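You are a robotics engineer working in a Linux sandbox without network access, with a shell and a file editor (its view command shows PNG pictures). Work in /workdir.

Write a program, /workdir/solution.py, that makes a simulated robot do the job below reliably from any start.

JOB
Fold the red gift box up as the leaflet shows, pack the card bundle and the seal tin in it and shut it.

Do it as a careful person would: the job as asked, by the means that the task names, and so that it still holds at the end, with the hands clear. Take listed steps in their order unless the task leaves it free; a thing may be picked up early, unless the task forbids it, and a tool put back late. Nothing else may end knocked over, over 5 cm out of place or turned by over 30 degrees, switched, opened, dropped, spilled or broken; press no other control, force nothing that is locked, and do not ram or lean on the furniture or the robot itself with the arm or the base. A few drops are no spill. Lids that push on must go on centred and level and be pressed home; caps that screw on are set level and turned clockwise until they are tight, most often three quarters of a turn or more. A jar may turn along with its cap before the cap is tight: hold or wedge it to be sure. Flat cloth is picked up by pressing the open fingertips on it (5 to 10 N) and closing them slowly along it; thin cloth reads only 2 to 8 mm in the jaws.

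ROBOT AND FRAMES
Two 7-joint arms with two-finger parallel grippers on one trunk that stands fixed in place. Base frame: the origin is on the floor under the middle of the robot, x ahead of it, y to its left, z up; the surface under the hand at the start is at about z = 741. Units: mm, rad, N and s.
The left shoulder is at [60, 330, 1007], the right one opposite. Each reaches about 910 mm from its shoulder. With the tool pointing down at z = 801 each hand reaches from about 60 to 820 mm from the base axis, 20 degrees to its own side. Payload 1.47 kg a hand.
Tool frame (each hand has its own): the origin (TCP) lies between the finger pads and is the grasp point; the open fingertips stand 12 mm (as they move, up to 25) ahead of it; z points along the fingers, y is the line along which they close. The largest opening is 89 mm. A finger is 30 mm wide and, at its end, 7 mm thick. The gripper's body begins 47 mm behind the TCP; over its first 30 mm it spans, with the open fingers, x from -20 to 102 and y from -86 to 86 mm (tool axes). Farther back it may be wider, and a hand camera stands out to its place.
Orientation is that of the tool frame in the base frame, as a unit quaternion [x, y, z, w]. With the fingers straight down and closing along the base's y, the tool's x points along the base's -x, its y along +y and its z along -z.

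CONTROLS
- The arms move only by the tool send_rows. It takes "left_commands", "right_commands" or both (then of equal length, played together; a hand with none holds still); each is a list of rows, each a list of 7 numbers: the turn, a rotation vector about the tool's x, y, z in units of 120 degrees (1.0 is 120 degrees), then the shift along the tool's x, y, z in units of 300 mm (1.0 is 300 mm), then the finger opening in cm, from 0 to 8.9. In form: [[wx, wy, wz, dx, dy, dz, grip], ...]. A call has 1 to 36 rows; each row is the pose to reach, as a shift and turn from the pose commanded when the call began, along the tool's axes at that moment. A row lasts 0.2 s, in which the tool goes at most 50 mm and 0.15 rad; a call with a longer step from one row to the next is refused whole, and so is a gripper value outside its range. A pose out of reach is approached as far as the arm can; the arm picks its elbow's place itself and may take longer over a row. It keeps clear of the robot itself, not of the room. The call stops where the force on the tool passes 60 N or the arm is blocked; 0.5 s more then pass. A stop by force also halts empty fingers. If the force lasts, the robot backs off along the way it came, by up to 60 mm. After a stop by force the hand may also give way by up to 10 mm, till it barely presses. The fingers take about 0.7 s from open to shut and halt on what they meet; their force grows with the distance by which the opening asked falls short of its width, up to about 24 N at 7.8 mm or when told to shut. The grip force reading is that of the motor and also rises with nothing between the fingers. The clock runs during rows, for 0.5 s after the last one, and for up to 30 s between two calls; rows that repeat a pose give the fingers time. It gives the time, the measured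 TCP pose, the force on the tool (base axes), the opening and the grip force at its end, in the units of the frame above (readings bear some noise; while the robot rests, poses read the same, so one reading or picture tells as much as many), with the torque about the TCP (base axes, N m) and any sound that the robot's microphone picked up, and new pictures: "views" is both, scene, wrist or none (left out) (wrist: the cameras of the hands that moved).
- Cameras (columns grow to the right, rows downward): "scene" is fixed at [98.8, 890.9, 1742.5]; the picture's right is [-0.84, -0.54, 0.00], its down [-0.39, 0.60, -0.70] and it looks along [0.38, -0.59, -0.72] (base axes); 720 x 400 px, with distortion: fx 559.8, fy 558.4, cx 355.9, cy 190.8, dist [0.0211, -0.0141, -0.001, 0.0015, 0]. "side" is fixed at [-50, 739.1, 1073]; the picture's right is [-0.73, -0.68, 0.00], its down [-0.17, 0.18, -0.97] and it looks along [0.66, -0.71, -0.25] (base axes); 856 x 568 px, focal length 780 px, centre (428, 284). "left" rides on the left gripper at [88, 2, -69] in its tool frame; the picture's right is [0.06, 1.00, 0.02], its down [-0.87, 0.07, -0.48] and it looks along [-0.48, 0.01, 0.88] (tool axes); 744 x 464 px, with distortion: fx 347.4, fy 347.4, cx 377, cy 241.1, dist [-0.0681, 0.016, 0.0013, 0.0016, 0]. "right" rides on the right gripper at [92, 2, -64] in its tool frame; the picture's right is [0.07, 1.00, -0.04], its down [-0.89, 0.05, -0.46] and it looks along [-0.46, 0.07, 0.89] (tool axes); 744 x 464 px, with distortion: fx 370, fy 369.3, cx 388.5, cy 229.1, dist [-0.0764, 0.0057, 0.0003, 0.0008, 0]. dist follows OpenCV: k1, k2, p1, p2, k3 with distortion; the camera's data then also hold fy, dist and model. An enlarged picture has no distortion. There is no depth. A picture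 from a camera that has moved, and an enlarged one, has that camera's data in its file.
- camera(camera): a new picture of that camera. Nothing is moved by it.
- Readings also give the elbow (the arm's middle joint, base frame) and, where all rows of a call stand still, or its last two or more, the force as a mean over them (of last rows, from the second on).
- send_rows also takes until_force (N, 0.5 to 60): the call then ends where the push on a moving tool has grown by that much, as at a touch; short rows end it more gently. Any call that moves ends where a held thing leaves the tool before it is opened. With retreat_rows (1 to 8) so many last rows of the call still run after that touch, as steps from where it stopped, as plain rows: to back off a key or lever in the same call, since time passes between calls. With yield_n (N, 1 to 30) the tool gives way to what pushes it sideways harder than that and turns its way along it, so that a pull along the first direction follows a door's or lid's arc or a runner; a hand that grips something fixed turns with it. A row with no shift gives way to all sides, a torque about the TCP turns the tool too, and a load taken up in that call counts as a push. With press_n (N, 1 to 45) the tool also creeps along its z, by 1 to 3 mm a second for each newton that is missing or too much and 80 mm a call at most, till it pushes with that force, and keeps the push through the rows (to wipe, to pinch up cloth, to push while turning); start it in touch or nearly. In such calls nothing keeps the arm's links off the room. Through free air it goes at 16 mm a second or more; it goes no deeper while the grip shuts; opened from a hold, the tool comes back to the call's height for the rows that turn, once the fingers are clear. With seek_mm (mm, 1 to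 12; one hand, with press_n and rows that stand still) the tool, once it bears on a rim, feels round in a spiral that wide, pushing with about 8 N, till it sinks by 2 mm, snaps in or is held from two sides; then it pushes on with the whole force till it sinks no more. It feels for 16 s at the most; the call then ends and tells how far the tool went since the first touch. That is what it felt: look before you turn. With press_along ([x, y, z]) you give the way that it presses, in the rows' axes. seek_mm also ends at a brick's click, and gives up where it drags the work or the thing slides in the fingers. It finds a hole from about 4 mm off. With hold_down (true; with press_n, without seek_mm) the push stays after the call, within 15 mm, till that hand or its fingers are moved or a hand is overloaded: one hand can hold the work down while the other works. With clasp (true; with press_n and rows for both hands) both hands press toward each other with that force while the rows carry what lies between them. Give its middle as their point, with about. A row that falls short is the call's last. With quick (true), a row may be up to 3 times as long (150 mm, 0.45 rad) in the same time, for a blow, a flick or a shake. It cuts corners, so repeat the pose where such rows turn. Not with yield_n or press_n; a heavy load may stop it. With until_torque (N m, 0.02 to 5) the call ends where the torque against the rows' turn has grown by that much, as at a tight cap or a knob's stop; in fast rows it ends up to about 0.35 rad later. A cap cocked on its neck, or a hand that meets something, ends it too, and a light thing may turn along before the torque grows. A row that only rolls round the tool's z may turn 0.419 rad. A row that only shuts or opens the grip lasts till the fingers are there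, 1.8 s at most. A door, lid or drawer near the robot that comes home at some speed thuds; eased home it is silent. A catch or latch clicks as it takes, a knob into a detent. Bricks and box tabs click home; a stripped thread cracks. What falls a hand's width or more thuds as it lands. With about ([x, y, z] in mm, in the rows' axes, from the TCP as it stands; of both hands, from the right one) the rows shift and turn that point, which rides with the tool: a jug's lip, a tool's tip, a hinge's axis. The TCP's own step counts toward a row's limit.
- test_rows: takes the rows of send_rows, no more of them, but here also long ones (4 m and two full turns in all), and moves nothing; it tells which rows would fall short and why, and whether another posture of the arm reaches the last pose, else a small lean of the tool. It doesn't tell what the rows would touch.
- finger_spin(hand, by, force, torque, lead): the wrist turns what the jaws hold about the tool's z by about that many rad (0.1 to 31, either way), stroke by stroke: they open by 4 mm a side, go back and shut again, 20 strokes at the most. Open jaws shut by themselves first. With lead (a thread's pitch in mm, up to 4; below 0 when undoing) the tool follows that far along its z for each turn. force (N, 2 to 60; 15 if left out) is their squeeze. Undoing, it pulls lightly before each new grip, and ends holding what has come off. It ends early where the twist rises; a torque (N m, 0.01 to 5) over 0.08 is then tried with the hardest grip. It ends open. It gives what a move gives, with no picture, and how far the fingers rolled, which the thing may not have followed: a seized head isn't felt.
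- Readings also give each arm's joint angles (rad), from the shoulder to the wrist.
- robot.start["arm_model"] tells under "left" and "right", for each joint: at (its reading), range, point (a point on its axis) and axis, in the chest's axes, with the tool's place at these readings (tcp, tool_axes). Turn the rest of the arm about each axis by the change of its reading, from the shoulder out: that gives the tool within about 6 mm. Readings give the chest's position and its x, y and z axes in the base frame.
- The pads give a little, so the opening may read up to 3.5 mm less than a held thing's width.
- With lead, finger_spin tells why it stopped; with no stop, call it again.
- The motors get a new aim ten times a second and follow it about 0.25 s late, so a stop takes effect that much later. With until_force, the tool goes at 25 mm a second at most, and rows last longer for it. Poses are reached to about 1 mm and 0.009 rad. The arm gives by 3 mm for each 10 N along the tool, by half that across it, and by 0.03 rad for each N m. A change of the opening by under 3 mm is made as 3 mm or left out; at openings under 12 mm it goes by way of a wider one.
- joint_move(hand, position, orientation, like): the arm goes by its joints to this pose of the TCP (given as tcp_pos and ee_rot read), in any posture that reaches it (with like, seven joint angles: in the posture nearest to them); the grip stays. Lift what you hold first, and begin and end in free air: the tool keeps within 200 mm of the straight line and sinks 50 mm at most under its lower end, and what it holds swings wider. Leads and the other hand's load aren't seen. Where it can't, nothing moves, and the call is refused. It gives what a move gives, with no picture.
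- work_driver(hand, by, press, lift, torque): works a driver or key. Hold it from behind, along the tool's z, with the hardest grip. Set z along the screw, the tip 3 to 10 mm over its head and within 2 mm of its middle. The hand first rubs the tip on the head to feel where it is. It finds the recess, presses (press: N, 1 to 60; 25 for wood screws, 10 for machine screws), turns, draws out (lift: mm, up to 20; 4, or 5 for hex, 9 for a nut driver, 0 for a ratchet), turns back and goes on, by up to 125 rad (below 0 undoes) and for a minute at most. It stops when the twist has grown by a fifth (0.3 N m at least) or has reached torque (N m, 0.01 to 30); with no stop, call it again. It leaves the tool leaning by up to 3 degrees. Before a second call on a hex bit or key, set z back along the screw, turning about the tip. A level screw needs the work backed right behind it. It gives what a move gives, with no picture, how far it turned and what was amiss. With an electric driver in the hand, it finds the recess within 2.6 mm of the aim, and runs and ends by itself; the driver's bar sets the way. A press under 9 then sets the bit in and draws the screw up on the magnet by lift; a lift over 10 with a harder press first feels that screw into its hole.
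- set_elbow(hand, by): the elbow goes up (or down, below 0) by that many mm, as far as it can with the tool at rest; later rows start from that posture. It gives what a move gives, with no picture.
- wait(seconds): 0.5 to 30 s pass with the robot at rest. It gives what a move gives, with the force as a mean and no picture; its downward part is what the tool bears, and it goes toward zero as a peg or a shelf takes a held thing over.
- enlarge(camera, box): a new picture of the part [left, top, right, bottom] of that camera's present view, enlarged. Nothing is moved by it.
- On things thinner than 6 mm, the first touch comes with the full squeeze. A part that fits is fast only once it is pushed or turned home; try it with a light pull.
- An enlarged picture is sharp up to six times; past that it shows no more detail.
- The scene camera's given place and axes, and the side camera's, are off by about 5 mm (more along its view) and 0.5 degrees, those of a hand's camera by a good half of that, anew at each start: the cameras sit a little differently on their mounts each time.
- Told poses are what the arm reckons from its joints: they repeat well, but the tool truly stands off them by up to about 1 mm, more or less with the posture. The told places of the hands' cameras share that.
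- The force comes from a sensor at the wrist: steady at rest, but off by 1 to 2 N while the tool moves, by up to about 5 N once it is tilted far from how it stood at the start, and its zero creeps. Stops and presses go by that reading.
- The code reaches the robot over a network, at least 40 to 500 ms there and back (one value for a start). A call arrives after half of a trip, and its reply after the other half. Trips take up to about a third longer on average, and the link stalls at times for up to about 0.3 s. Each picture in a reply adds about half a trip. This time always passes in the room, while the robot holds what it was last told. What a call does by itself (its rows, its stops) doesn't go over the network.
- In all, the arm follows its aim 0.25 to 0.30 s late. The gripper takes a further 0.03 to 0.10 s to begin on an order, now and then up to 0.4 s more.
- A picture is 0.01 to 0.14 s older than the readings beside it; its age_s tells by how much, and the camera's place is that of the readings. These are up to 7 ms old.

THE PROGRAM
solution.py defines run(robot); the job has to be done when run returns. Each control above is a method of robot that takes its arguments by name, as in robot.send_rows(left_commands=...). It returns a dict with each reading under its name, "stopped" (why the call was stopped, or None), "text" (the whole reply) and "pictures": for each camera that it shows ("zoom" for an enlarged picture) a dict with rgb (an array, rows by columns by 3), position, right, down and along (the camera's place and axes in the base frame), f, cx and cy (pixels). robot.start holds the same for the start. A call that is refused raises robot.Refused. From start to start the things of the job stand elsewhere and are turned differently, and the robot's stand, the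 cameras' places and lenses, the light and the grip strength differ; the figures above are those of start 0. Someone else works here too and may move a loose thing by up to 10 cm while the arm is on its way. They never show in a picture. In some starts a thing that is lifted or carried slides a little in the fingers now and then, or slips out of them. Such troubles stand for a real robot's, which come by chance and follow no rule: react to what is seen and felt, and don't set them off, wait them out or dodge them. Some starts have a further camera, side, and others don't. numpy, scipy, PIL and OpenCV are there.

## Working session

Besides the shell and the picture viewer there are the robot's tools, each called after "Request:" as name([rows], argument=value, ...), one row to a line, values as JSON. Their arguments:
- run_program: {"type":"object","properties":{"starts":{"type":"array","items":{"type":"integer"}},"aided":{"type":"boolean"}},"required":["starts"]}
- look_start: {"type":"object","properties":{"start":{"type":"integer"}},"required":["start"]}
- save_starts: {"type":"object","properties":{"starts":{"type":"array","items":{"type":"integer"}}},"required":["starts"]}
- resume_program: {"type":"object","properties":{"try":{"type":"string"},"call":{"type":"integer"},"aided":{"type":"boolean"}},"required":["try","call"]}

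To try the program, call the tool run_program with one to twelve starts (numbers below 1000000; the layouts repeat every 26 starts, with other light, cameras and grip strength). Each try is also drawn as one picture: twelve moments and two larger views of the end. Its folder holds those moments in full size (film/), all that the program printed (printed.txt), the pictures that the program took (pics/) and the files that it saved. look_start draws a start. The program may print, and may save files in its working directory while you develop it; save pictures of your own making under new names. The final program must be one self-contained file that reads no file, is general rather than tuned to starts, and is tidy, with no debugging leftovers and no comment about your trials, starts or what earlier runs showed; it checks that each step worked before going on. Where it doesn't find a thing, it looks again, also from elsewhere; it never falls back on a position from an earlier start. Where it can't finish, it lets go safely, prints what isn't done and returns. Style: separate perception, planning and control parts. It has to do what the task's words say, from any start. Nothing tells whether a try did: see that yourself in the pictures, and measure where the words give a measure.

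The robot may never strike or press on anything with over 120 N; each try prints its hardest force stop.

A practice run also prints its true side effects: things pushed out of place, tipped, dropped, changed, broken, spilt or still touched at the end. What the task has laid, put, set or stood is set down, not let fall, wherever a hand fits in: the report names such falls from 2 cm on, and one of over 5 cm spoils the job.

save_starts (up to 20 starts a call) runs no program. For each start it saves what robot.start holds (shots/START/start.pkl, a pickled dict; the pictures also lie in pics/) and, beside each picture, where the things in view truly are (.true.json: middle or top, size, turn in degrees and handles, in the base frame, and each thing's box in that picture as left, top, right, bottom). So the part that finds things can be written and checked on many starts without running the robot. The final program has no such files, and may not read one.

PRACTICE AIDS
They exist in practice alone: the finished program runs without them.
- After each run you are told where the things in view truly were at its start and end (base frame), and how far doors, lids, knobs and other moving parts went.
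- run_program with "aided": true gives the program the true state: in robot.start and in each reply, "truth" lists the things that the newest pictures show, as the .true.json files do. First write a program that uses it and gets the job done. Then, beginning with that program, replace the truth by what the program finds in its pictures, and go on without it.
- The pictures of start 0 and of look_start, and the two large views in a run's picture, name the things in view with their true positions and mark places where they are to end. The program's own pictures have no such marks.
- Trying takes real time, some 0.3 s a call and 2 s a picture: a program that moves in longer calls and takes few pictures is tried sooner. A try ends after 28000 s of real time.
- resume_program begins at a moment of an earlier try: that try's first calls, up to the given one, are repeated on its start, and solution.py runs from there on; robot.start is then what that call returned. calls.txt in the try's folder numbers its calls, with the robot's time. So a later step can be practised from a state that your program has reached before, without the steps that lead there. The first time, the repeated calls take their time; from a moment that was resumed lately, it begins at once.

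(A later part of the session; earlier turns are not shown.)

```bash
cd /workdir && cat src/c_plan.py src/d_control.py
```

```text
# ---------------------------------------------------------------------------- planning

Pose = namedtuple('Pose', 'position axes opening')
Flap = namedtuple('Flap', 'crease length yaw')
SHOULDER = np.array([60.0, 330.0])
EASY_REACH = 695


def upright(hand, tip, heading, opening):
    """Fingers down. The camera is toward the robot at heading 0, inward at 90, outward at 270."""
    return Pose(np.asarray(tip, float) + Z * tip_length(opening),
                turn(Z, SIGN[hand] * heading) @ DOWN, opening)


def shifted(pose, shift):
    return pose._replace(position=pose.position + shift)


def clearance(pose, points):
    """The least distance between the hand and the points."""
    local = ((points - pose.position) @ pose.axes)[:, None]
    blocks = hand_blocks(pose.opening)
    return np.linalg.norm(local - np.clip(local, blocks[:, 0], blocks[:, 1]), axis=2).min()


def footprint(item):
    """Points round the item's top, in the base frame."""
    outline = item_pattern(item.name)[0] * item.width
    return item.top + outline @ turn(Z, item.yaw)[:, :2].T


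def free_lane(carton, items):
    """The y nearest to the robot's middle at which the blank leaves room for fingers at both sides."""
    half, low, high = carton.W / 2 + carton.H + 46, -45, 45
    for item in items:
        ys = footprint(item)[:, 1]
        if carton.from_base(item.top)[1] > 0:
            high = min(high, ys.min() - half)
        else:
            low = max(low, ys.max() + half)
    return np.clip(np.clip(0, low, high) if low < high else (low + high) / 2, -45, 45)


def choose_grasp(hand, item, obstacles):
    """The heading and opening that keep the hand clearest, with its camera best away from the robot."""
    if item.name == 'seal tin':
        headings = np.arange(90, 271, 15)
    else:
        headings = [h for h in SIGN[hand] * item.yaw % 180 + np.array([0, 180]) if h < 285]

    def merit(grasp):
        room = clearance(upright(hand, item.top - Z * 11, *grasp), obstacles)
        return min(room, 20) - abs(grasp[0] - 200) / 100 + grasp[1] / 20

    return max(product(headings, item.width + np.array([10, 18, 28])), key=merit)


class Planner:
    """Paths of one hand in the carton's frame, with y and turns mirrored for the right hand.

    Unturned, the fingers point down and close along x, with the camera on the hand's own side.
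    """

    def __init__(self, carton, hand):
        self.carton, self.sign = carton, SIGN[hand]
        self.w, self.d, self.h = carton.W / 2, carton.D / 2, carton.H

    def way(self, vector):
        return self.carton.axes @ (np.asarray(vector, float) * (1, self.sign, 1))

    def at(self, point, opening=0, spot=(0, 0), lean=0, pitch=0, yaw=0):
        """The pose that puts a spot of the fingertips' plane on a point."""
        k = self.sign
        frame = self.carton.axes @ turn(Z, k * yaw) @ turn(Y, pitch) @ turn(X, -k * lean)
        to_tcp = frame @ (-spot[0], -k * spot[1], tip_length(opening))
        return Pose(self.carton.origin + self.way(point) + to_tcp, frame @ turn(Z, -90 * k) @ DOWN, opening)

    def lookout(self, x):
        pose = self.at((x, 74, 225))
        return shifted(pose, X * (np.clip(pose.position[0], 340, 610) - pose.position[0]))

    def hold(self, x, y):
        """On a flat panel, leaning outward to leave the middle to the other hand."""
        return self.at((x, y, CARD), spot=(0, PAD_HALF_WIDTH), lean=15)

    def side(self):
        return Flap((0, self.w), self.h - CARD / 2, 0)

    def wing(self):
        return Flap((self.d + self.h + .62 * self.carton.lid_length, self.w - 4.5), self.carton.flap, 0)

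    def tuck(self):
        return Flap((self.d + self.h + self.carton.lid_length, self.w - 38), self.carton.flap, -90)

    def outward(self, flap):
        return self.way(turn(Z, flap.yaw) @ Y)

    def beside(self, flap, out, height):
        """The shut fingers' narrow side faces the crease, so far out from it."""
        point = np.array([*flap.crease, height]) + turn(Z, flap.yaw) @ Y * out
        return self.at(point, spot=(0, -PAD_HALF_WIDTH), yaw=flap.yaw)

    def on_end(self, flap, angle):
        c, s = cos_sin(angle)
        return self.beside(flap, flap.length * c + s, 1.9 + flap.length * s - c)

    def fold(self, flap, angle):
        """From under a flap that stands a little open to the given angle, and the way back."""
        lap = 9
        radius = flap.length - lap

        def under(a):
            c, s = cos_sin(a)
            return self.beside(flap, flap.length * c + 1.5 * s - 4, max(1.8, 1.5 + flap.length * s - lap))

        def over(a, r):
            c, s = cos_sin(a)
            return self.beside(flap, r * c - s, 1.5 + r * s - .5 * c)

        there = [self.beside(flap, flap.length + 7, z) for z in (12, 5, 1.8)]
        there += [under(a) for a in np.linspace(8, 85, 12)]
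        there += [over(a, radius) for a in np.linspace(95, angle, int(angle - 95) // 12 + 2)]
        back = [over(a, radius) for a in np.linspace(angle, .4 * angle, 7)]
        return there, back + [over(.4 * angle, flap.length + 25)]

    def ear(self, end, angle):
        """Round the outside of the front (-1) or back (1) ear, and the way back."""
        def behind(a, z):
            c, s = cos_sin(a)
            stand_off = 1.5 + max(PAD_HALF_WIDTH * abs(c) + PAD_THICKNESS * abs(s), 8 * abs(c) + 13.2 * abs(s))
            return self.at((end * (self.d - 3.3 + 35 * c + stand_off * s), self.w - 35 * s + stand_off * c, z), lean=3)

        there = [behind(-35, 75), behind(-35, 20)] + [behind(a, 10) for a in np.linspace(-15, angle, 14)]
        return there, [behind(a, 10) for a in np.linspace(angle, 50, 8)] + [behind(50, 75)]

    def on_front_edge(self, angle, out=0):
        """Against the side edge of the inner wall, while the whole front swings up."""
        c, s = cos_sin(angle)
        radius = 2 * self.h - 12
        return self.at((-self.d - radius * c - s, self.w - 6 + out, 1.9 + radius * s - c),
                       spot=(PAD_THICKNESS, -PAD_HALF_WIDTH))

    def astride(self, z, outer, inner):
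        """The pads' faces stand so far behind the front crease; the hand leans off the other one."""
        return self.at((-self.d + (outer + inner) / 2, self.w - 20, z), max(0, inner - outer),
                       spot=(0, PAD_HALF_WIDTH), lean=11)

    def roll(self):
        """The rear finger raises the front wall and rolls the inner wall over the ears."""
        gap, radius = 44, self.h - 10

        def rear(x, z, opening):
            return self.astride(z, x - PAD_THICKNESS - opening, x - PAD_THICKNESS)

        def rising(a):
            c, s = cos_sin(a)
            return rear(-(2 * self.h + 6) * c - 9.5, (2 * self.h + 6) * s - 12, np.interp(a, (40, 75), (0, gap)))

        def rolling(a):
            c, s = cos_sin(a)
            off = 1.5 + max(0, 7.4 * s + 8 * c)
            return rear(-radius * c - off * s, self.h + 6 + radius * s - off * c, gap)

        def dipping(a):
            c, s = cos_sin(a)
            r = radius - 9
            return self.astride(self.h + 1.5 - r * s - 2 * c, np.interp(a, (20, 35), (-8, -1.5)), RIM + r * c + 1.5 * s)

        return ([shifted(rising(22), Z * 100)] + [rising(a) for a in np.linspace(22, 85, 8)],
                [rolling(a) for a in range(95, 181, 10)], [dipping(a) for a in range(0, 66, 5)])

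    def pinch(self, z, opening):
        return self.at((-self.d + RIM / 2, 0, z), opening)

    def scoop(self, edge, angle, out=0):
        """The slanted shut fingers carry the lid's edge at y = edge round the back crease."""
        c, s = cos_sin(angle)
        radius = self.h + .64 * self.carton.lid_length
        return self.at((self.d + radius * c + 1.5 * s + 12, edge - 12 + out, max(19, radius * s - 27)),
                       pitch=-43, yaw=-90)

    def on_open_lid(self, angle):
        c, s = cos_sin(angle)
        radius = self.h + .7 * self.carton.lid_length
        return self.at((self.d + radius * c - 1.5 * s, self.w - 30, 1.5 + radius * s + 1.5 * c),
                       spot=(PAD_THICKNESS, PAD_HALF_WIDTH), lean=15)

    def before_front(self, x, z, lean=35):
        """Both fingertips point at the front wall from the robot's side; x counts from its crease."""
        return self.at((x - self.d, 0, z), 76, (0, -PAD_HALF_WIDTH), lean=lean, yaw=-270)

    @property
    def lid_span(self):
        return min(80, self.carton.lid_length - 45)

    def lid_angle(self, gap):
        """The lid's angle at which the hanging tuck flap ends so far above the rim."""
        return np.degrees(np.arccos((self.carton.flap + gap) / self.carton.lid_length))

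    def raise_lid(self, angle):
        """From behind, the lid goes up and over to the angle; then the fingers spread on it."""
        length, bend = self.carton.lid_length, self.carton['lid']
        radius = self.lid_span + 2 * PAD_THICKNESS + 5

        def front(x, z, opening=0, pitch=0):
            return self.at((x, 0, z), opening, (-opening / 2 - PAD_THICKNESS, 0), pitch=pitch)

        def behind_end(wall):
            (c, s), (lc, ls) = cos_sin(wall), cos_sin(wall + bend)
            lap = np.interp(wall + bend, (55, 89), (13, length - radius))
            return front(self.d + self.h * c + length * lc + 8, 1.5 + self.h * s + length * ls - lap)

        def on_lid(a, opening=0, pitch=0):
            c, s = cos_sin(a)
            return front(self.d - radius * s + 1.5 * c - 1.5 + max(0, 7.4 * c - 8 * s),
                         1.5 + self.h + radius * c + 1.5 * s, opening, pitch)

        path = [behind_end(a) for a in np.linspace(self.carton['back wall'], 89 - bend, 10)]
        start = shifted(path[0], self.way(X * 25))
        path += [on_lid(a) for a in np.linspace(8, angle, 10)]
        path += [on_lid(angle, self.lid_span * u, (90 - angle) * u) for u in np.linspace(0, 1, 11)]
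        return [shifted(start, Z * 55), start], path

    def across_lid(self, angle):
        """One fingertip at the lid's crease keeps the back wall up; the other bears on the lid."""
        c, s = cos_sin(angle)
        return self.at((self.d - 5 * s - 1.5, 0, 1.5 + self.h + 5 * c + 1.5 * s), self.lid_span,
                       (self.lid_span / 2 + PAD_THICKNESS, 0), pitch=91 - angle)

    def on_tuck(self, lid, tuck):
        (c, s), (tc, ts) = cos_sin(lid), cos_sin(lid + tuck)
        length, radius = self.carton.lid_length, self.carton.flap - 16
        return self.before_front(2 * self.d - length * s - radius * ts + 1.5 * tc,
                                 1.5 + self.h + length * c + radius * tc + 1.5 * ts, lean=30)


# ---------------------------------------------------------------------------- control

ROWS_PER_CALL = 36
TURN_PER_ROW = 8.0
JOINT_GIVE = 1e-6 * np.array([.82, .82, 1.23, 1.23, 1.23, 1.54, 1.54])
TOOL_GIVE = np.array([.16, .16, .28])
WRIST_GIVE = 16e-6
UNWOUND_POSTURE = [1.2, -.36, -.7, 2.1, -.25, 1.3, -2.55]


def heading_of(hand, axes):
    """The tool's turn about the vertical, on the branch that the wrist can reach."""
    turned = axes @ DOWN
    angle = np.degrees(np.arctan2(turned[1, 0] - turned[0, 1], turned[0, 0] + turned[1, 1]))
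    return SIGN[hand] * ((SIGN[hand] * angle + 40) % 360 - 40)


class Leg:
    """The way of one hand from one pose to the next."""

    def __init__(self, hand, start, end):
        self.start, self.end = start, end
        self.spin = heading_of(hand, end.axes) - heading_of(hand, start.axes)
        rest = (turn(Z, self.spin) @ start.axes).T @ end.axes
        self.tilt = np.degrees(Rotation.from_matrix(rest).as_rotvec())

    def rows_needed(self, step):
        return max(np.linalg.norm(self.end.position - self.start.position) / step,
                   (abs(self.spin) + np.linalg.norm(self.tilt)) / TURN_PER_ROW, 1)

    def pose(self, share):
        return Pose(self.start.position * (1 - share) + self.end.position * share,
                    turn(Z, self.spin * share) @ self.start.axes @ turn(self.tilt, share), self.end.opening)


class Arms:
    """Moves the hands along absolute poses, and keeps the newest readings."""

    def __init__(self, robot):
        self.robot, self.reply = robot, robot.start
        self.aim = {hand: self.measured(hand) for hand in HANDS}
        self.zero = {hand: np.zeros(3) for hand in HANDS}

    def measured(self, hand):
        return Pose(np.array(self.reply[f'{hand}_tcp_pos'], float),
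                    Rotation.from_quat(self.reply[f'{hand}_ee_rot']).as_matrix(),
                    float(np.clip(self.reply[f'{hand}_width'], 0, 89)))

    def force(self, hand):
        reading = self.reply.get(f'{hand}_mean force', self.reply[f'{hand}_contact_force'])
        return np.array(reading, float) - self.zero[hand]

    def at_rest(self, hand):
        """The aim at which the hand stays where it is and presses on nothing."""
        return self.measured(hand)._replace(opening=self.aim[hand].opening)

    def wait(self, seconds):
        self.reply = self.robot.wait(seconds=seconds)

    def move(self, paths, step=40, **options):
        """Plays the hands' lists of poses together. Tells whether a touch (until_force) ended it."""
        rows = self._rows({hand: [*path, path[-1]] for hand, path in paths.items()}, step)
        for _ in range(30):
            if not any(rows.values()):
                return False
            self._send({hand: poses[:ROWS_PER_CALL] for hand, poses in rows.items()}, options)
            reason = self.reply['stopped']
            if not reason:
                self.aim.update({hand: poses[:ROWS_PER_CALL][-1] for hand, poses in rows.items()})
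                rows = {hand: poses[ROWS_PER_CALL:] for hand, poses in rows.items()}
                continue
            meant, self.aim = self.aim, {hand: self.at_rest(hand) for hand in HANDS}
            if 'as much as was asked' in reason:
                return True
            if 'left the tool' not in reason:
                raise Failure(f'a move was {reason}')
            # Open fingers that come off the card end the call like a lost grip, and unload both hands.
            done = next((int(word) for word in reason.split() if word.isdigit()), 1) - 1
            rows = self._rows({hand: rows[hand][min(done, len(rows[hand]) - 1):] if hand in rows
                               else [meant[hand]] for hand in HANDS}, max(step, 20))
        raise Failure('a move kept being stopped')

    def travel(self, paths, step=45, **options):
        """A move that ends in free air, where aims and force zeros are set right."""
        self.move(paths, step, **options)
        for hand in paths:
            aim, now = self.aim[hand], self.at_rest(hand)
            if np.linalg.norm(now.position - aim.position) > .8:
                aim = aim._replace(position=now.position)
            if np.abs(now.axes - aim.axes).max() > .008:
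                aim = aim._replace(axes=now.axes)
            self.aim[hand] = aim
            self.zero[hand] += self.force(hand)

    def unwind(self, hand, pose):
        """Goes by the joints to a pose at heading 0 if the wrist could not turn on from there."""
        if self.reply[f'{hand}_joint angles'][6] > 0 and abs(heading_of(hand, self.aim[hand].axes)) < 60:
            self.reply = self.robot.joint_move(
                hand=hand, position=pose.position.tolist(), like=UNWOUND_POSTURE,
                orientation=Rotation.from_matrix(pose.axes).as_quat().tolist())
            self.aim[hand] = self.at_rest(hand)

    def _rows(self, paths, step):
        rows = {hand: [self.aim[hand]] for hand in paths}
        for i in range(max(map(len, paths.values()))):
            legs = {hand: Leg(hand, rows[hand][-1], path[min(i, len(path) - 1)]) for hand, path in paths.items()}
            count = int(np.ceil(max(leg.rows_needed(step) for leg in legs.values())))
            for hand, leg in legs.items():
                rows[hand] += [leg.pose((n + 1) / count) for n in range(count)]
        return {hand: poses[1:] for hand, poses in rows.items()}

    def _send(self, rows, options):
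        commands = {}
        for hand, poses in rows.items():
            start = self.aim[hand]
            commands[f'{hand}_commands'] = [np.concatenate([
                Rotation.from_matrix(start.axes.T @ pose.axes).as_rotvec() / np.radians(120),
                (pose.position - start.position) @ start.axes / 300,
                [np.clip(pose.opening, 0, 89) / 10]]).tolist() for pose in poses]
        try:
            self.reply = self.robot.send_rows(**commands, **options)
        except self.robot.Refused as refusal:
            raise Failure(f'a move was refused: {refusal}')

    def _jacobian(self, hand):
        model = self.robot.start['arm_model'][hand]
        axes, shift, joints = np.eye(3), np.zeros(3), []
        for axis, point, at, now in zip(model['axis'], model['point'], model['at'],
                                        self.reply[f'{hand}_joint angles']):
            joints.append((axes @ axis, axes @ point + shift))
            turned = axes @ turn(axis, np.degrees(now - at))
            axes, shift = turned, shift + (axes - turned) @ point
        tcp = axes @ model['tcp'] + shift
        return np.array([[*np.cross(axis, tcp - point), *axis] for axis, point in joints]).T

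    def pushing(self, hand, pose, push):
        """The aim at which the springy arm stands in the pose while its fingertips exert a push."""
        moment = np.cross(pose.axes[:, 2] * tip_length(pose.opening), push)
        jacobian = self._jacobian(hand)
        give = jacobian * JOINT_GIVE @ jacobian.T @ np.concatenate([push, moment])
        return Pose(pose.position + give[:3] + pose.axes @ (TOOL_GIVE * (push @ pose.axes)),
                    Rotation.from_rotvec(give[3:] + WRIST_GIVE * moment).as_matrix() @ pose.axes, pose.opening)

    def feel(self, hand, pose, span=4):
        """How far above the pose the fingertips come to bear, or None if not within the span."""
        for height in np.arange(span - 8, -span - 5, -4):
            self.move({hand: [shifted(pose, Z * height)]}, step=4)
            if self.force(hand)[2] > 2:
                return self.measured(hand).position[2] - pose.position[2]
        return None
```

```bash
cd /workdir && sed -n 1,420p src/e_job.py
```

```text
# ---------------------------------------------------------------------------- the job

ITEMS = ('card bundle', 'seal tin')
OVERVIEW_HEIGHT = ROUGH_TABLE_HEIGHT + 280


class Job:
    """The leaflet's steps, the packing and the shutting; each is checked, and tried again if need be."""

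    def __init__(self, robot):
        self.robot, self.arms = robot, Arms(robot)
        self.mounts = {hand: np.zeros(6) for hand in HANDS}
        self.carton = None
        self.items = {}
        self.table_front = None
        self.carrier = None

    def plan(self, hand):
        return Planner(self.carton, hand)

    @property
    def near_hand(self):
        return 'left' if self.carton.y > 0 else 'right'

    # Looking

    def views_in(self, reply, middle):
        views = [View(reply, hand) for hand in HANDS if hand in reply['pictures']]
        for view in views:
            view.mount(self.mounts[view.hand])
            view.learn_colours(middle)
        return views

    def look_from(self, paths, middle):
        self.arms.travel(paths)
        return [self.look(hand, middle) for hand in paths]

    def look(self, hand, middle):
        return self.views_in({**self.arms.reply, **self.robot.camera(camera=hand)}, middle)[0]

    def way_up(self, hand, height=None):
        """Off whatever the hand presses on, and straight up till it is clear of the carton."""
        pose = self.arms.at_rest(hand)
        if height is None:
            height = self.carton.edge_points()[:, 2].max() + 20
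        rise = max(0, height + tip_length(pose.opening) - pose.position[2])
        return [pose, shifted(pose, Z * min(rise, 6)), shifted(pose, Z * rise)]

    def survey(self, expected=None, x=150):
        """Lifts both hands and measures the carton, with the creases that have just been worked."""
        expected = expected or {}
        carton = self.carton = self.carton.but(expected)
        loose = [name for name in carton.pattern() if carton[name] and name not in ('wall top', 'inner wall')]
        for place in (x, -40, 190, 60):
            views = self.look_from({hand: self.way_up(hand) + [self.plan(hand).lookout(place)] for hand in HANDS},
                                   carton.origin)
            found = track(carton, views, list(expected), loose)
            if found:
                self.carton = found
                return
        raise Failure('the box is not to be seen as expected')

    def confirm_place(self, hand):
        """Fails if the carton has been moved since the last survey."""
        seen = fit_area(self.carton, [self.look(hand, self.carton.origin)], dict(x=16, y=16, yaw=6), 2)
        if np.linalg.norm(seen.origin - self.carton.origin) > 9 or abs(seen.yaw - self.carton.yaw) > 4:
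            raise Failure('the box has moved')

    def overview(self, x, y, heading):
        return self.look_from({hand: [upright(hand, (x, SIGN[hand] * y, OVERVIEW_HEIGHT), heading, 89)]
                               for hand in HANDS}, np.array([500, 0, ROUGH_TABLE_HEIGHT]))

    def measure_blank(self):
        """Finds the blank, and the cameras' mounting errors from three sides; feels for the table."""
        self.arms.travel({hand: self.way_up(hand, OVERVIEW_HEIGHT) for hand in HANDS})
        for hand in HANDS:
            self.arms.unwind(hand, upright(hand, (420, SIGN[hand] * 220, OVERVIEW_HEIGHT + 40), 0, 89))
        views = self.overview(380, 110, 0)
        item_views = self.overview(480, 200, 90)
        views += self.overview(590, 130, 180)
        self.carton = find_blank(views)
        if not self.carton:
            raise Failure('no flat blank is to be seen')
        views += self.overview(np.clip(self.carton.x + 50, 400, 580), 80, 270)
        spreads = dict(x=30, y=30, yaw=10, W=15, D=10, H=5)
        self.carton, share = fit_edges(self.carton, views, dict(spreads, z=15), self.mounts)
        if share < .7:
            raise Failure('the views of the blank disagree')
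        hand = self.near_hand
        touch = upright(hand, self.carton.origin + Z * CARD, 270, 0)
        aside = shifted(self.arms.aim[OTHER[hand]], -SIGN[hand] * Y * 90)
        self.arms.travel({hand: [shifted(touch, Z * 100), shifted(touch, Z * 12)], OTHER[hand]: [aside]})
        height = self.arms.feel(hand, touch, 12)
        if height is None:
            raise Failure('the table is not where it is seen')
        self.carton['z'] += height
        self.carton, _ = fit_edges(self.carton, views, spreads, self.mounts)
        xs = self.carton.edge_points()[:, 0]
        self.table_front, self.table_back = xs.min(), xs.max()
        for name, view in product(ITEMS, item_views + views[:4]):
            middle = np.array([self.carton.x, SIGN[view.hand] * 230, self.carton.z + ITEM_HEIGHT])
            if not self.items.get(name):
                self.items[name] = find_item(name, view, middle, 220)
        self.survey()

    # Folding

    def flat_goal(self):
        carton = self.carton
        front = carton.D / 2 + 2 * carton.H + RIM
        back = carton.D / 2 + carton.H + carton.lid_length + carton.flap
        x = max(self.table_front - 20 + front, min(430, self.table_back - back))
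        return carton.but(dict(x=x, y=free_lane(carton, filter(None, self.items.values())), yaw=0))

    def is_square(self):
        goal = self.flat_goal()
        return abs(goal.x - self.carton.x) < 20 and abs(goal.y - self.carton.y) < 6 and abs(self.carton.yaw) < 4

    def slide_blank(self):
        """Two fingertips slide the blank square to the robot, between the things to be packed."""
        carton, goal, arms = self.carton, self.flat_goal(), self.arms
        swing = np.clip(wrap(-carton.yaw), -60, 60)
        side = carton.axes @ Y * (carton.W + carton.H) / 2
        side *= np.sign((turn(Z, swing / 2) @ side)[1])

        def on_side(hand, share):
            middle = carton.origin + (goal.origin - carton.origin) * share + Z * CARD
            return upright(hand, middle + turn(Z, swing * share) @ side * SIGN[hand], 270, 0)

        arms.travel({hand: [shifted(on_side(hand, 0), Z * 60)] for hand in HANDS})
        self.confirm_place('left')
        arms.travel({hand: [shifted(on_side(hand, 0), Z * 6)] for hand in HANDS})
        arms.move({hand: [on_side(hand, 0)] + [arms.pushing(hand, on_side(hand, share), -Z * 7)
                                               for share in (0, *np.linspace(0, 1, 12))] for hand in HANDS}, step=10)
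        self.survey()

    def hold(self, hand, x, force):
        """Pins a flat panel to the table, after a last look from the other hand."""
        arms, plan = self.arms, self.plan(hand)
        pose = plan.hold(x, plan.w - 27)
        arms.travel({hand: [shifted(pose, Z * 150), shifted(pose, Z * 70)]})
        self.confirm_place(OTHER[hand])
        arms.move({hand: [shifted(pose, Z * 8), pose, arms.pushing(hand, pose, -Z * force)]}, step=25)

    def lift_by_edge(self, hand, on_edge, outward, angles, push):
        """Raises a panel off the table by the friction of a fingertip that is pressed on its edge."""
        arms = self.arms
        start = shifted(on_edge(0), outward * 7)
        arms.travel({hand: [shifted(start, Z * 110), shifted(start, Z * 60), shifted(start, Z * 6)]})
        floor = arms.feel(hand, shifted(start, -Z * .9)) or 0
        for extra in (0, 2, 4, 6):
            offset = Z * floor
            load = -outward * (push + extra)
            first = shifted(on_edge(0), offset)
            arms.move({hand: [shifted(start, offset + Z * 2), shifted(start, offset), first,
                              arms.pushing(hand, first, load)]}, step=3)
            offset = offset + outward * ((arms.measured(hand).position - first.position) @ outward)

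            def bearing(angle, share):
                return arms.pushing(hand, shifted(on_edge(angle), offset), load * share)

            top, share = angles[-1]
            arms.move({hand: [bearing(*stage) for stage in angles]})
            held = arms.force(hand) @ outward > 2
            arms.move({hand: [bearing(.8 * top, share), bearing(.6 * top, .7 * share), bearing(.45 * top, 0),
                              shifted(on_edge(.45 * top), outward * 9)]}, step=15)
            if held:
                return
        raise Failure('the edge slips off the fingertip')

    def fold_flap(self, hand, name, flap, angle, seconds):
        arms, plan = self.arms, self.plan(hand)
        if self.carton[name] < 16:
            stages = [(a, 1 - a / 100) for a in (0, 2, 4.5, 9, 14, 20, 27, 36, 46)]
            self.lift_by_edge(hand, lambda a: plan.on_end(flap, a), plan.outward(flap), stages, 11)
        else:
            arms.travel({hand: [plan.beside(flap, flap.length + 7, 80)]})
        there, back = plan.fold(flap, angle)
        arms.move({hand: there})
        arms.wait(seconds)
        arms.move({hand: back})

    def fold_side(self, hand):
        self.hold(OTHER[hand], 0, 26)
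        self.fold_flap(hand, f'{hand} side', self.plan(hand).side(), 150, 8)
        self.survey({f'{hand} side': 85})

    def fold_ear(self, hand, end):
        way = 1 if end == 'back' else -1
        self.hold(OTHER[hand], -way * 20, 14)
        there, back = self.plan(hand).ear(way, 157)
        self.arms.move({hand: there})
        self.arms.wait(2)
        self.arms.move({hand: back})
        self.survey({f'{hand} {end} ear': 82})

    def lift_front(self):
        hand = self.near_hand
        plan = self.plan(hand)
        self.hold(OTHER[hand], 30 - plan.d, 28)
        stages = [(a, 1) for a in (0, 1, 2, 4, 8, *range(14, 93, 6))]
        self.lift_by_edge(hand, plan.on_front_edge, plan.way(Y), stages, 7)
        self.survey({'front wall': 40})

    def roll_front(self):
        """Rolls the inner wall down over the ears, squeezes it upright and presses its tabs home."""
        arms, hand, other = self.arms, self.near_hand, OTHER[self.near_hand]
        plan, helper = self.plan(hand), self.plan(other)
        self.hold(other, plan.d - 9, 20)
        for path in plan.roll():
            arms.move({hand: path})
        self.carton.update({'front wall': 90, 'wall top': 90, 'inner wall': 90})
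        low = 5.5
        arms.move({other: self.way_up(other) + [helper.astride(plan.h + 14, -15, 50)] * 2})
        arms.move({other: [helper.astride(low, *faces) for faces in ((-15, 50), (-15, 50), (-5, 40), (-2, 34), (-2, 29), (-2, 29))]}, step=15)
        z = .42 * plan.h + 3
        arms.move({hand: [plan.astride(*place) for place in (
            (z, -4, 28), (z, -6, 34), (z, -8, 42), (z, -8, 42), (low, -8, 42), (low, -8, 42), (low, -2, 34), (low, -2, 29))]})
        squeeze = [(low, -1.5, 25), (low + .5, -1.5, 21), (low + 1.5, -1.5, 17), (low + 2.5, -1.5, 13)]
        squeeze += [(low + 3, RIM / 2, RIM / 2)] * 4 + [(low - 1, RIM / 2, RIM / 2)]
        arms.move({h: [self.plan(h).astride(*place) for place in squeeze] for h in HANDS})
        arms.move({h: [self.plan(h).astride(z, -10, 17) for z in (low, low, low, plan.h + 25)] for h in HANDS})
        top = plan.pinch(plan.h + CARD, 0)
        arms.travel({other: [helper.lookout(60)], hand: [shifted(arms.aim[hand], Z * 5), shifted(top, Z * 12)]})
        arms.move({hand: [shifted(top, Z * 3), arms.pushing(hand, top, -Z * 18)]}, step=3)
        self.survey({'front wall': 90})

    def pinch_tray(self, hand):
        plan = self.plan(hand)
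        self.arms.travel({hand: [plan.pinch(190, 30), plan.pinch(plan.h + 15, 30)],
                          OTHER[hand]: [self.plan(OTHER[hand]).lookout(140)]})
        self.confirm_place(OTHER[hand])
        self.arms.move({hand: [plan.pinch(14, 30)] * 2 + [plan.pinch(14, 0)] * 2}, step=25)
        if not 5 < self.arms.measured(hand).opening < 14:
            raise Failure('the front wall is not between the fingers')

    def release_tray(self, hand):
        plan = self.plan(hand)
        self.arms.move({hand: [plan.pinch(14, 0)] + [plan.pinch(14, 30)] * 3 + [plan.pinch(100, 30)]})

    def raise_back(self, edge, angle):
        """Lifts the tray, sets it down with the lid on the other hand's fingers, and swings the lid up."""
        arms, hand, other = self.arms, 'left', 'right'
        self.pinch_tray(hand)
        start = self.plan(hand)
        self.carton = self.carton.but(dict(x=max(435, self.table_front - 15 + start.d), yaw=0))
        plan, helper = self.plan(hand), self.plan(other)
        self.carrier = hand
        arms.move({hand: [start.pinch(15, 0), start.pinch(45, 0), plan.pinch(72, 0)]}, step=12)
        if arms.measured(hand).opening < 5:
            raise Failure('the box slipped from the fingers')
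        arms.travel({other: [helper.scoop(edge, 70, 40), helper.scoop(edge, 40, 28),
                             helper.scoop(edge, 21, 28), helper.scoop(edge, 21)]})
        arms.move({hand: [plan.pinch(z, 0) for z in (20, 14, 12)]}, step=12)
        self.carrier = None
        arms.move({other: [helper.scoop(edge, a) for a in np.linspace(21, angle, 14)]})
        arms.wait(1.5)
        arms.move({other: [helper.scoop(edge, a) for a in np.linspace(angle, 30, 8)]
                   + [helper.scoop(edge, 30, 28), shifted(helper.scoop(edge, 50, 30), Z * 60)]})
        self.release_tray(hand)
        self.survey({'back wall': 40, 'lid': 6}, x=-30)

    def lay_lid_back(self):
        """Lays the lid on the table again, which backs it while its wings and flap are folded."""
        arms, hand = self.arms, self.near_hand
        plan = self.plan(hand)
        self.hold(OTHER[hand], -10, 12)
        arms.move({hand: [plan.on_open_lid(a) for a in (70, *np.linspace(55, 0, 12))]})
        arms.move({hand: [arms.pushing(hand, plan.on_open_lid(0), -Z * 15)]})
        arms.wait(4)
        arms.move({hand: [plan.on_open_lid(a) for a in (0, 5, 10, 15, 25)]})
        self.carton['lid'] = 0
        self.survey({'back wall': 10}, x=-30)

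    def lid_goal(self):
        """The carton's x at which the tuck flap is within reach."""
        plan = self.plan(self.near_hand)
        x, y, _ = plan.beside(plan.tuck(), self.carton.flap + 8, 0).position
        spare = SHOULDER[0] + np.sqrt(EASY_REACH ** 2 - (SHOULDER[1] - abs(y)) ** 2) - x
        return max(self.carton.x + min(spare, 0), self.table_front - 60 + plan.d)

    def draw_near(self):
        hand = self.near_hand
        self.pinch_tray(hand)
        self.carton = self.carton.but(dict(x=self.lid_goal(), yaw=0))
        self.arms.move({hand: [self.plan(hand).pinch(14.5, 0)]}, step=10)
        self.release_tray(hand)
        self.survey(x=-30)

    def fold_wing(self, hand):
        flap = self.plan(hand).wing()
        self.hold(OTHER[hand], flap.crease[0], 26)
        self.fold_flap(hand, f'{hand} lid wing', flap, 155, 4)
        self.survey({f'{hand} lid wing': 88}, x=-10)

    def fold_tuck(self):
        """Creases the tuck flap only lightly: its spring is what holds the lid shut."""
        hand = self.near_hand
        plan = self.plan(hand)
        self.hold(OTHER[hand], plan.d + plan.h + .33 * self.carton.lid_length, 28)
        self.fold_flap(hand, 'lid flap', plan.tuck(), 96, .5)
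        self.survey({'lid flap': 48}, x=60)

    # Packing

    def seek(self, hand, name):
        """Looks for an item where it was last seen, and then all over the work area."""
        z = self.carton.z + ITEM_HEIGHT
        places = [self.items[name].top] if self.items.get(name) else []
        places += [np.array([x, SIGN[hand] * y, z]) for y in (240, 60) for x in (400, 560)]
        for place, heading in product(places, (180, 90)):
            tip = place + turn(Z, SIGN[hand] * heading) @ X * -25 + Z * 235
            tip[0] = min(tip[0], 660)
            view, = self.look_from({hand: self.way_up(hand) + [upright(hand, tip, heading, 89)]}, place)
            item = find_item(name, view, place, 170)
            if item:
                self.items[name] = item
                return item
        raise Failure(f'the {name} is not to be seen')

    def berth(self, name):
        """Where an item goes in the carton: clear of where the wings and the tuck flap come down."""
        w, bundle = self.carton.W / 2, self.items['card bundle'].width
        inner = w - 22 - bundle
        return np.array([4, inner + bundle / 2 if name == 'card bundle' else (inner + 7 - w) / 2, CARD])

    def pick(self, hand, name):
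        arms, depth = self.arms, 11
        item = self.seek(hand, name)
        others = [footprint(other) for other in self.items.values() if other and other.name != name]
        heading, opening = choose_grasp(hand, item, np.vstack([self.carton.edge_points(), *others]))
        above = [upright(hand, item.top + Z * z, heading, opening) for z in (170, 90)]
        view, = self.look_from({hand: [pose._replace(opening=89) for pose in above]}, item.top)
        close = find_item(name, view, item.top, 12, .7)
        if not close or np.linalg.norm(close.top - item.top) > 8:
            raise Failure(f'the {name} has moved')
        arms.move({hand: [upright(hand, close.top + Z * z, heading, opening) for z in (50, 50, 15, -depth)]}, step=20)
        arms.move({hand: [upright(hand, close.top - Z * depth, heading, item.width - 8)] * 2})
        width = arms.measured(hand).opening
        if abs(width - item.width) > 6:
            raise Failure(f'the {name} is not between the fingers')
        self.carrier = hand

    def pack(self, name):
        arms, carton = self.arms, self.carton
        known = self.items.get(name)
        hand = HANDS[int(carton.from_base(known.top)[1] < 0) if known else ITEMS.index(name)]
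        other = OTHER[hand]
        arms.travel({other: self.way_up(other) + [upright(other, (400, SIGN[other] * 230, carton.z + 255), 180, 89)]})
        self.pick(hand, name)
        grip, width = arms.aim[hand], arms.measured(hand).opening
        heading = (180 if name == 'card bundle' else 270) + SIGN[hand] * carton.yaw
        spot = carton.to_base(self.berth(name))
        down = upright(hand, spot + Z * 6, heading, grip.opening)
        lift = Z * (carton.H + 12)
        arms.travel({hand: [shifted(grip, lift), shifted(grip, lift)._replace(axes=down.axes), shifted(down, lift)]}, step=25)
        if abs(arms.measured(hand).opening - width) > 3:
            raise Failure(f'the {name} slipped from the fingers')
        arms.move({hand: [shifted(down, -Z * 3)]}, step=5, until_force=3)
        if arms.measured(hand).position[2] > down.position[2] + 10:
            raise Failure(f'the {name} does not go down into the box')
        self.carrier = None
        loose = arms.measured(hand)._replace(opening=width + 7)
        arms.move({hand: [loose] * 3 + [shifted(loose, lift)]}, step=25)
        self.items[name] = self.items[name]._replace(top=spot + Z * ITEM_HEIGHT, yaw=carton.yaw)
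        self.survey(x=-110)

    def is_packed(self, name):
        item = self.items.get(name)
        return bool(item) and np.abs(self.carton.from_base(item.top) - self.berth(name))[:2].max() < 6

    def shut(self):
        """One hand brings the lid over while the other steadies the box and then tucks the flap in."""
        arms, hand, other = self.arms, 'left', 'right'
        plan, helper = self.plan(hand), self.plan(other)
        ajar, entered = plan.lid_angle(14), plan.lid_angle(-3)
        level = plan.h - 10
        approach, path = plan.raise_lid(ajar)

        def bearing(angle):
            return arms.pushing(hand, plan.across_lid(angle), -Z * 7)

        arms.travel({other: [helper.at((-60, 200, 225)), helper.at((-60, 200, 225), yaw=-270),
                             helper.before_front(-40, 120), helper.before_front(-25, level)],
                     hand: [plan.at((150, 120, 225))]})
        self.confirm_place(hand)
        arms.travel({other: [helper.before_front(-3, level)], hand: approach}, step=30)
        arms.move({hand: path})
        arms.move({hand: [bearing(ajar)]})
        arms.move({other: [helper.before_front(-40, level), helper.before_front(-40, plan.h + 60)]
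                   + [helper.on_tuck(ajar, a) for a in np.linspace(25, 178 - ajar, 10)]})
        angles = np.linspace(ajar, entered, 5)
        arms.move({hand: [bearing(a) for a in angles], other: [helper.on_tuck(a, 178 - a) for a in angles]})
        arms.move({other: [helper.before_front(-25, plan.h + 18), helper.before_front(-25, level),
                           helper.before_front(-5, level)]})
        arms.move({hand: [bearing(a) for a in np.linspace(entered, 91, 8)]})
        arms.wait(4)
        arms.move({hand: [shifted(plan.across_lid(91), Z * z) for z in (0, 3, 6, 10, 40)]})
        arms.move({other: [helper.before_front(-30, level + 10)]})
        self.carton.update({'back wall': 90, 'lid flap': 90})
        self.survey({'lid': 90})

    # The whole

    def steps(self):
        """Each step as its name, its action and the test that it is done."""
        def beyond(name, angle):
            return lambda: self.carton[name] > angle

        yield 'finding the blank', self.measure_blank, lambda: self.table_front is not None
        yield 'squaring the blank', self.slide_blank, self.is_square
        for hand in HANDS:
            yield f'the {hand} side', partial(self.fold_side, hand), beyond(f'{hand} side', 70)
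        for hand in HANDS:
            yield f'the {hand} front ear', partial(self.fold_ear, hand, 'front'), beyond(f'{hand} front ear', 55)
        yield 'the front wall', self.lift_front, beyond('front wall', 25)
        yield 'the inner wall', self.roll_front, lambda: self.carton['inner wall'] and self.carton['front wall'] > 78
        for hand in HANDS:
            yield f'the {hand} back ear', partial(self.fold_ear, hand, 'back'), beyond(f'{hand} back ear', 55)
        yield 'the back wall', lambda: self.raise_back(self.carton.W / 2 - 4.5 + self.carton.flap, 96), beyond('back wall', 22)
```

```bash
cd /workdir && sed -n 420,450p src/e_job.py; cat dev/build.py dev/hook.py dev/show.py; ls; ls runs 2>/dev/null | tail -5
```

```text
        yield 'the back wall', lambda: self.raise_back(self.carton.W / 2 - 4.5 + self.carton.flap, 96), beyond('back wall', 22)
        yield 'laying the lid back', self.lay_lid_back, lambda: self.carton['back wall'] < 18
        yield 'drawing the box near', self.draw_near, lambda: self.carton.x < self.lid_goal() + 8
        for hand in HANDS:
            yield f'the {hand} wing', partial(self.fold_wing, hand), beyond(f'{hand} lid wing', 75)
        yield 'the tuck flap', self.fold_tuck, beyond('lid flap', 30)
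        yield 'standing the lid up', lambda: self.raise_back(self.carton.W / 2 - 3, 100), beyond('back wall', 28)
        for name in ITEMS:
            yield f'packing the {name}', partial(self.pack, name), partial(self.is_packed, name)
        yield 'shutting the lid', self.shut, beyond('lid', 80)

    def carry_out(self, name, action, done):
        for _ in range(3):
            if done():
                return True
            action()
        return done()


def run(robot):
    job = Job(robot)
    for step in job.steps():
        if not job.carry_out(*step):
            return
import sys,glob,argparse
p=argparse.ArgumentParser(); p.add_argument('--run'); p.add_argument('--first',type=int,default=0); p.add_argument('--last',type=int,default=99); p.add_argument('--watch',default=''); p.add_argument('--strict',type=int,default=1); p.add_argument('--final',action='store_true'); a=p.parse_args()
s=''.join(open(f).read() for f in sorted(glob.glob('/workdir/src/*.py')))
if not a.final:
    st=None
    if a.run:
        d=glob.glob(f'/workdir/runs/{a.run}*')[0]; st=eval(open(f'{d}/state{a.first}.txt').read()); print('resume',d.split('/')[-1],st['call'])
    s+=f"\nSTATE={st!r}\nCALL0={st['call'] if st else 0}\nFIRST={a.first}\nLAST={a.last}\nSTRICT={a.strict}\nWATCH={[w for w in a.watch.split(',') if w]!r}\n"+open('/workdir/dev/hook.py').read()
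compile(s,'s','exec'); open('/workdir/solution.py','w').write(s)


# ======================= dev hooks
import pickle, sys, traceback, time as _time
np.set_printoptions(precision=1,suppress=True,linewidth=200)
LOG=open('log.txt','w'); DATA=[]
def log(*a): print(*a,file=LOG,flush=True)
def ab(n): return ''.join(w[0] for w in n.split())
def truth(r): return {t['name'].replace('red gift box ',''):t for t in r.get('truth',[])}
class Spy:
    def __init__(s,robot):
        s.r=robot; s.start=dict(robot.start); s.Refused=robot.Refused; s.n=CALL0; s.T={}; s.old={}; s.k=0
        if STATE: s.start['arm_model']=STATE['arm_model']
    def __getattr__(s,name):
        def f(**kw):
            s.n+=1; r=getattr(s.r,name)(**kw); J=s.job
            if name!='camera' and name!='enlarge': s.T={}
            s.T.update(truth(r))
            if name=='camera' and kw['camera'] in HANDS:
                h=kw['camera']; q={**J.arms.reply,**r}; p=dict(r['pictures'][h]); p['rgb']=cv2.imencode('.webp',p['rgb'],[cv2.IMWRITE_WEBP_QUALITY,101])[1]; q['pictures']={h:p}
                pickle.dump((q,dict(J.carton or {}),dict(J.mounts)),open(f'c{s.n:03d}.pkl','wb'))
            return r
        return f
def tline(J,full=False):
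    s=J.robot; T=s.T; c=J.carton; out=[]
    if 'red gift box' in T:
        b=T['red gift box']; out.append(f"box{np.array([c.x,c.y,c.yaw])} err{np.array([c.x-b['centre'][0],c.y-b['centre'][1],wrap(c.yaw-b['yaw']-90)])}"+(f" tilt{b['tilt']}" if b['tilt'] else ''))
    else: out.append(f"box{np.array([c.x,c.y,c.yaw])}")
    for n in c.pattern():
        if n in T and 'now' in T[n]:
            v=round(T[n]['now'])
            if abs(v-s.old.get(n,0))>2 or (full and abs(c[n]-v)>8 and abs(c[n]-s.old.get('e'+n,-99))>4): out.append(f"{ab(n)}={v}"+(f"({c[n]:.0f})" if full else '')); s.old[n]=v; s.old['e'+n]=c[n]
        elif full and not T and abs(c[n]-s.old.get(n,0))>4: out.append(f"{ab(n)}({c[n]:.0f})"); s.old[n]=c[n]
    return ' '.join(out)
def snap(J,tag):
    s=J.robot
    if 'cam' not in vars(s):
        try: s.camname='side'; s.cam=s.camera(camera='side')['pictures']['side']
        except Exception: s.camname='scene'; s.cam=s.camera(camera='scene')['pictures']['scene']
    cam=s.cam; d=J.carton.to_base((40,0,45))-cam['position']; z=d@cam['along']; u=cam['cx']+cam['f']*(d@cam['right'])/z; v=cam['cy']+cam['f']*(d@cam['down'])/z
    H,W=cam['rgb'].shape[:2]; k=W/H; w=min(cam['f']*140/z,H/2-2); u=np.clip(u,k*w+1,W-k*w-1); v=np.clip(v,w+1,H-w-1)
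    r=s.enlarge(camera=s.camname,box=[int(u-k*w),int(v-w),int(u+k*w),int(v+w)])
    cv2.imwrite(f'v{s.n:03d}_{tag}.jpg',r['pictures']['zoom']['rgb'][:,:,::-1]); log('  #',s.n,tline(J))
_move=Arms.move
def move(self,paths,step=40,**o):
    f=sys._getframe(1); free=f.f_code.co_name=='travel'
    while f.f_code.co_name in('travel','look_from'): f=f.f_back
    tag=f'{f.f_code.co_name}+{f.f_lineno-f.f_code.co_firstlineno}'
    try: return _move(self,paths,step,**o)
    finally:
        J=self.robot.job; r=self.reply; c=J.carton
        DATA.append((tag,{h:tuple(p) for h,p in self.aim.items()},{k:v for k,v in r.items() if k not in('pictures','truth')}))
        def tip(h):
            m=self.measured(h); p=m.position+m.axes[:,2]*tip_length(m.opening); return c.from_base(p) if c else p
        big=any(np.linalg.norm(self.force(h))>2.5 for h in paths)
        log('  .' if free and not big else '  >',self.robot.n,tag,*[f"{h[0]}{tip(h)} F{self.force(h)} w{r[h+'_width']:.0f}" for h in paths])
        if not free and any(tag.startswith(w) for w in WATCH): snap(J,tag)
Arms.move=move
_send=Arms._send
def send(self,rows,o):
    _send(self,rows,o)
    for l in self.reply['text'].split('\n'):
        if not l.startswith(('left_','right_','clock','chest','left joints','right joints')): log('  ~' if 'left the tool' in l else '  !',self.robot.n,l[:150].replace('; the commanded pose is now the measured one',''))
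Arms._send=send
_survey=Job.survey
def survey(self,*a,**k):
    _survey(self,*a,**k); log(' S',self.robot.n,f'share {SHARE[-1]:.2f}',tline(self,True))
Job.survey=survey
SHARE=[]; _fe=fit_edges
def fit_edges(*a,**k):
    r=_fe(*a,**k); SHARE.append(r[1]); return r
_fi=find_item
def find_item(name,view,*a,**k):
    r=_fi(name,view,*a,**k); t=SPY.T.get(name)
    log('  i',name,r and (r.top,round(r.yaw),round(r.width,1).item(),round(float(r.score),2)),t and (t['centre'],t['yaw'],t['size'][1])); return r
def run(robot):
    global SPY
    SPY=s=Spy(robot); J=s.job=Job(s); t0=_time.time()
    if STATE:
        J.carton=Carton(STATE['carton']); J.mounts={h:np.array(v) for h,v in STATE['mounts'].items()}
        J.items={k:v and Item(v[0],np.array(v[1]),*v[2:]) for k,v in STATE['items'].items()}
        for k,v in STATE['rest'].items(): setattr(J,k,v)
    for i,(name,action,done) in enumerate(J.steps()):
        if i<FIRST: continue
        if i>LAST: break
        log(f'== {i} {name} call {s.n} t {J.arms.reply["clock"]} real {_time.time()-t0:.0f}')
        if J.carton: open(f'state{i}.txt','w').write(repr(dict(call=s.n,carton={k:float(v) for k,v in J.carton.items()},mounts={h:v.tolist() for h,v in J.mounts.items()},items={k:v and [v[0],v[1].tolist(),*map(float,v[2:])] for k,v in J.items.items()},rest={k:float(v) for k,v in vars(J).items() if isinstance(v,float)},arm_model=s.start['arm_model'])))
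        count=[0]
        def act():
            count[0]+=1
            if count[0]>1:
                log(' RETRY',name)
                if STRICT and i>1: raise RuntimeError('retry')
            try: action()
            except Failure as e:
                log(' FAILURE',e)
                if STRICT and 'moved' not in str(e): raise RuntimeError('failure')
                raise
        try: ok=J.carry_out(name,act,done)
        except Exception as e:
            log(' EXC',repr(e) if isinstance(e,(RuntimeError,Failure)) else traceback.format_exc()); ok=False
        if i==0 and J.carton: log('  dims',np.array([J.carton[k] for k in 'WDHz']),s.T.get('red gift box',{}).get('size'),s.T.get('red gift box',{}).get('foot_top_z'),*J.mounts.values())
        if not ok: break
    if J.carton: snap(J,'end')
    log('END',ok,name,'t',J.arms.reply['clock'],f'real {_time.time()-t0:.0f}'); print('END',ok,name); pickle.dump(DATA,open('data.pkl','wb'))
import sys,glob,cv2,numpy as np,os
# show.py RUN[:n,n,..] ...   montage of the dev snapshots
ims=[]
for a in sys.argv[1:]:
    r,_,ns=a.partition(':'); d=glob.glob(f'/workdir/runs/{r}*')[0]
    fs=sorted(glob.glob(d+'/v*.jpg'))
    fs=[f for f in fs if int(os.path.basename(f)[1:4]) in eval(f'[{ns}]')] if ns else fs[-1:]
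    ims+=[(r+' '+os.path.basename(f)[:-4],cv2.imread(f)) for f in fs]
n=2 if len(ims)<=4 else 3; out=[]
for t,i in ims:
    i=cv2.resize(i,(1200//n,800//n),interpolation=cv2.INTER_AREA); i=(255*(i/255.)**0.75).astype('uint8'); cv2.putText(i,t,(5,20),0,.6,(0,255,255),2); out.append(i)
while len(out)%n: out.append(out[0]*0)
cv2.imwrite('/tmp/m.png',np.vstack([np.hstack(out[k:k+n]) for k in range(0,len(out),n)]))
dev
pics
runs
shots
solution.py
src
start0
027_start0
028_start0
030_start12
030_start2
030_start55
```

```bash
cd /workdir && grep -n "def " dev/lib1.py dev/lib0.py | head -80; sed -n '/^def prise/,/^def [a-oq-z]/p' dev/lib1.py | head -120
```

```text
dev/lib1.py:7:def log(*a): print(*a,file=LOG,flush=True)
dev/lib1.py:8:def cs(a): return np.cos(np.radians(a)),np.sin(np.radians(a))
dev/lib1.py:10:    def __init__(s,robot,dims=None):
dev/lib1.py:19:    def look(s,tag,p=(0,0,30),w=110,refit=True):
dev/lib1.py:28:    def at(s,h,p,g,off=(0,0,0),lean=0,pitch=0,yaw=0):
dev/lib1.py:31:    def tip(s,h):
dev/lib1.py:33:    def F(s,h): return s.b.B.T@s.A.force(h)
dev/lib1.py:34:    def go(s,tag='',**kw):
dev/lib1.py:40:    def one(s,h,path,tag='',**kw): return s.go(tag,**{h:path},**kw)
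dev/lib1.py:41:    def ready(s):
dev/lib1.py:43:    def press(s,h,xy,g=60,force=20,z=3,lean=8,above=70,**kw):
dev/lib1.py:49:    def up(s,h,z=80,y=None,g=None):
dev/lib1.py:56:    def edger(s,h,out):
dev/lib1.py:59:    def lift(s,h,hinge,out,r0,push,top=42):
dev/lib1.py:61:        def arc(a,r,z=0): c,n=cs(a); return s.at(h,hinge+out*(r*c+n)+Z*(1.1+r*n-c+z),**kw)
dev/lib1.py:75:    def pushup(s,h,hinge,out,r0,top=90,depth=8):
dev/lib1.py:77:        def edge(a,e): c,n=cs(a); return s.at(h,hinge+out*(r0*c+1.5*n+e)+Z*max(1,1.5+r0*n-depth),**kw)
dev/lib1.py:79:    def over(s,h,hinge,out,r0,top,hold,lean=8):
dev/lib1.py:81:        def face(a,r): c,n=cs(a); return s.at(h,hinge+out*(r*c+1.5*n)+Z*(1.5+r*n-1.5*c),**kw)
dev/lib1.py:86:    def side(s,h,top=150,hold=8):
dev/lib1.py:90:    def swing(s,h,x0,e,y,r,push,top):
dev/lib1.py:92:        def arc(a,dy,z=0): c,n=cs(a); return s.at(h,(x0+e*(r*c+n),k*(y+dy),1.1+r*n-c+z),0,off)
dev/lib1.py:100:    def front(s,h):
dev/lib1.py:106:        def P(x,z): return s.at(h,(x,y,z),g,off)
dev/lib1.py:116:        def Q(h,z,xo,xi): return s.at(h,(x0+(xo+xi)/2,SIGN[h]*48,z),max(0,xi-xo))
dev/lib1.py:135:    def ear(s,h,e,top=150):
dev/lib1.py:137:        def pt(a,z=9):
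dev/lib1.py:143:    def pusher(s,h,hinge,yaw):
dev/lib1.py:146:    def prise(s,h,hinge,r0,top,yaw=0,push=11):
dev/lib1.py:149:        def arc(a,pre):
dev/lib1.py:161:    def fold(s,h,hinge,r0,top,hold,yaw=0,lap=9,pre=4):
dev/lib1.py:163:        def edge(a): c,n=cs(a); return P(r0*c+1.5*n-pre,max(1.1,1.5+r0*n-lap))
dev/lib1.py:164:        def face(a,r): c,n=cs(a); return P(r*c-n,1.5+r*n-.5*c)
dev/lib1.py:170:    def shut(s,h):
dev/lib1.py:172:        def G(x,z,yaw=k*90,pitch=-35): return s.at(o,(x0+x,0,z),80,(0,k*PX,0),yaw=-yaw,lean=-pitch)
dev/lib1.py:175:        def P(x,z,g=0,pitch=0): return s.at(h,(x,0,z),g,(-g/2-PY,0,0),pitch=pitch)
dev/lib1.py:176:        def corner(f):
dev/lib1.py:179:        def lid(t,g=0,pitch=0,dz=0): c,n=cs(t); return P(b.D/2-r*n+1.5*c-1.5+max(0,7.4*c-8*n),1.5+H+r*c+1.5*n+dz,g,pitch)
dev/lib1.py:184:        def hold(t,d): c,n=cs(t); return s.at(h,(b.D/2-5*n-1.5-.35*d,0,1.5+H+5*c+1.5*n-d),g,(g/2+PY,0,0),pitch=91-t)
dev/lib1.py:186:        def T(t,a): return G(b.D-L*cs(t)[1]-23*cs(t+a)[1]+1.5*cs(t+a)[0],1.5+H+L*cs(t)[0]+23*cs(t+a)[0]+1.5*cs(t+a)[1],pitch=-30)
dev/lib1.py:194:    def scoop(s,h,y,a,dy=0):
dev/lib0.py:6:def rot(axis,deg):
dev/lib0.py:10:    def __init__(s,robot):
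dev/lib0.py:13:    def meas(s,h):
dev/lib0.py:15:    def sync(s,h):
dev/lib0.py:18:    def force(s,h): return np.array(s.last[h+'_contact_force'],float)
dev/lib0.py:19:    def move(s,step=40,turn=0.14,views=None,**kw):
dev/lib0.py:51:    def show(s,tag=''):
dev/lib0.py:53:def truth(r):
dev/lib0.py:55:def angles(r):
dev/lib0.py:59:def zoom(robot,p,w=70,camera='side'):
dev/lib0.py:65:def tiplen(g):
dev/lib0.py:68:    def __init__(s,r):
dev/lib0.py:72:    def P(s,*p): return s.o+s.B@np.array(p if len(p)==3 else p[0],float)
dev/lib0.py:73:    def pose(s,p,R,g,off=(0,0,0)):
dev/lib0.py:76:def look(robot,tag,p=None,w=110):
```

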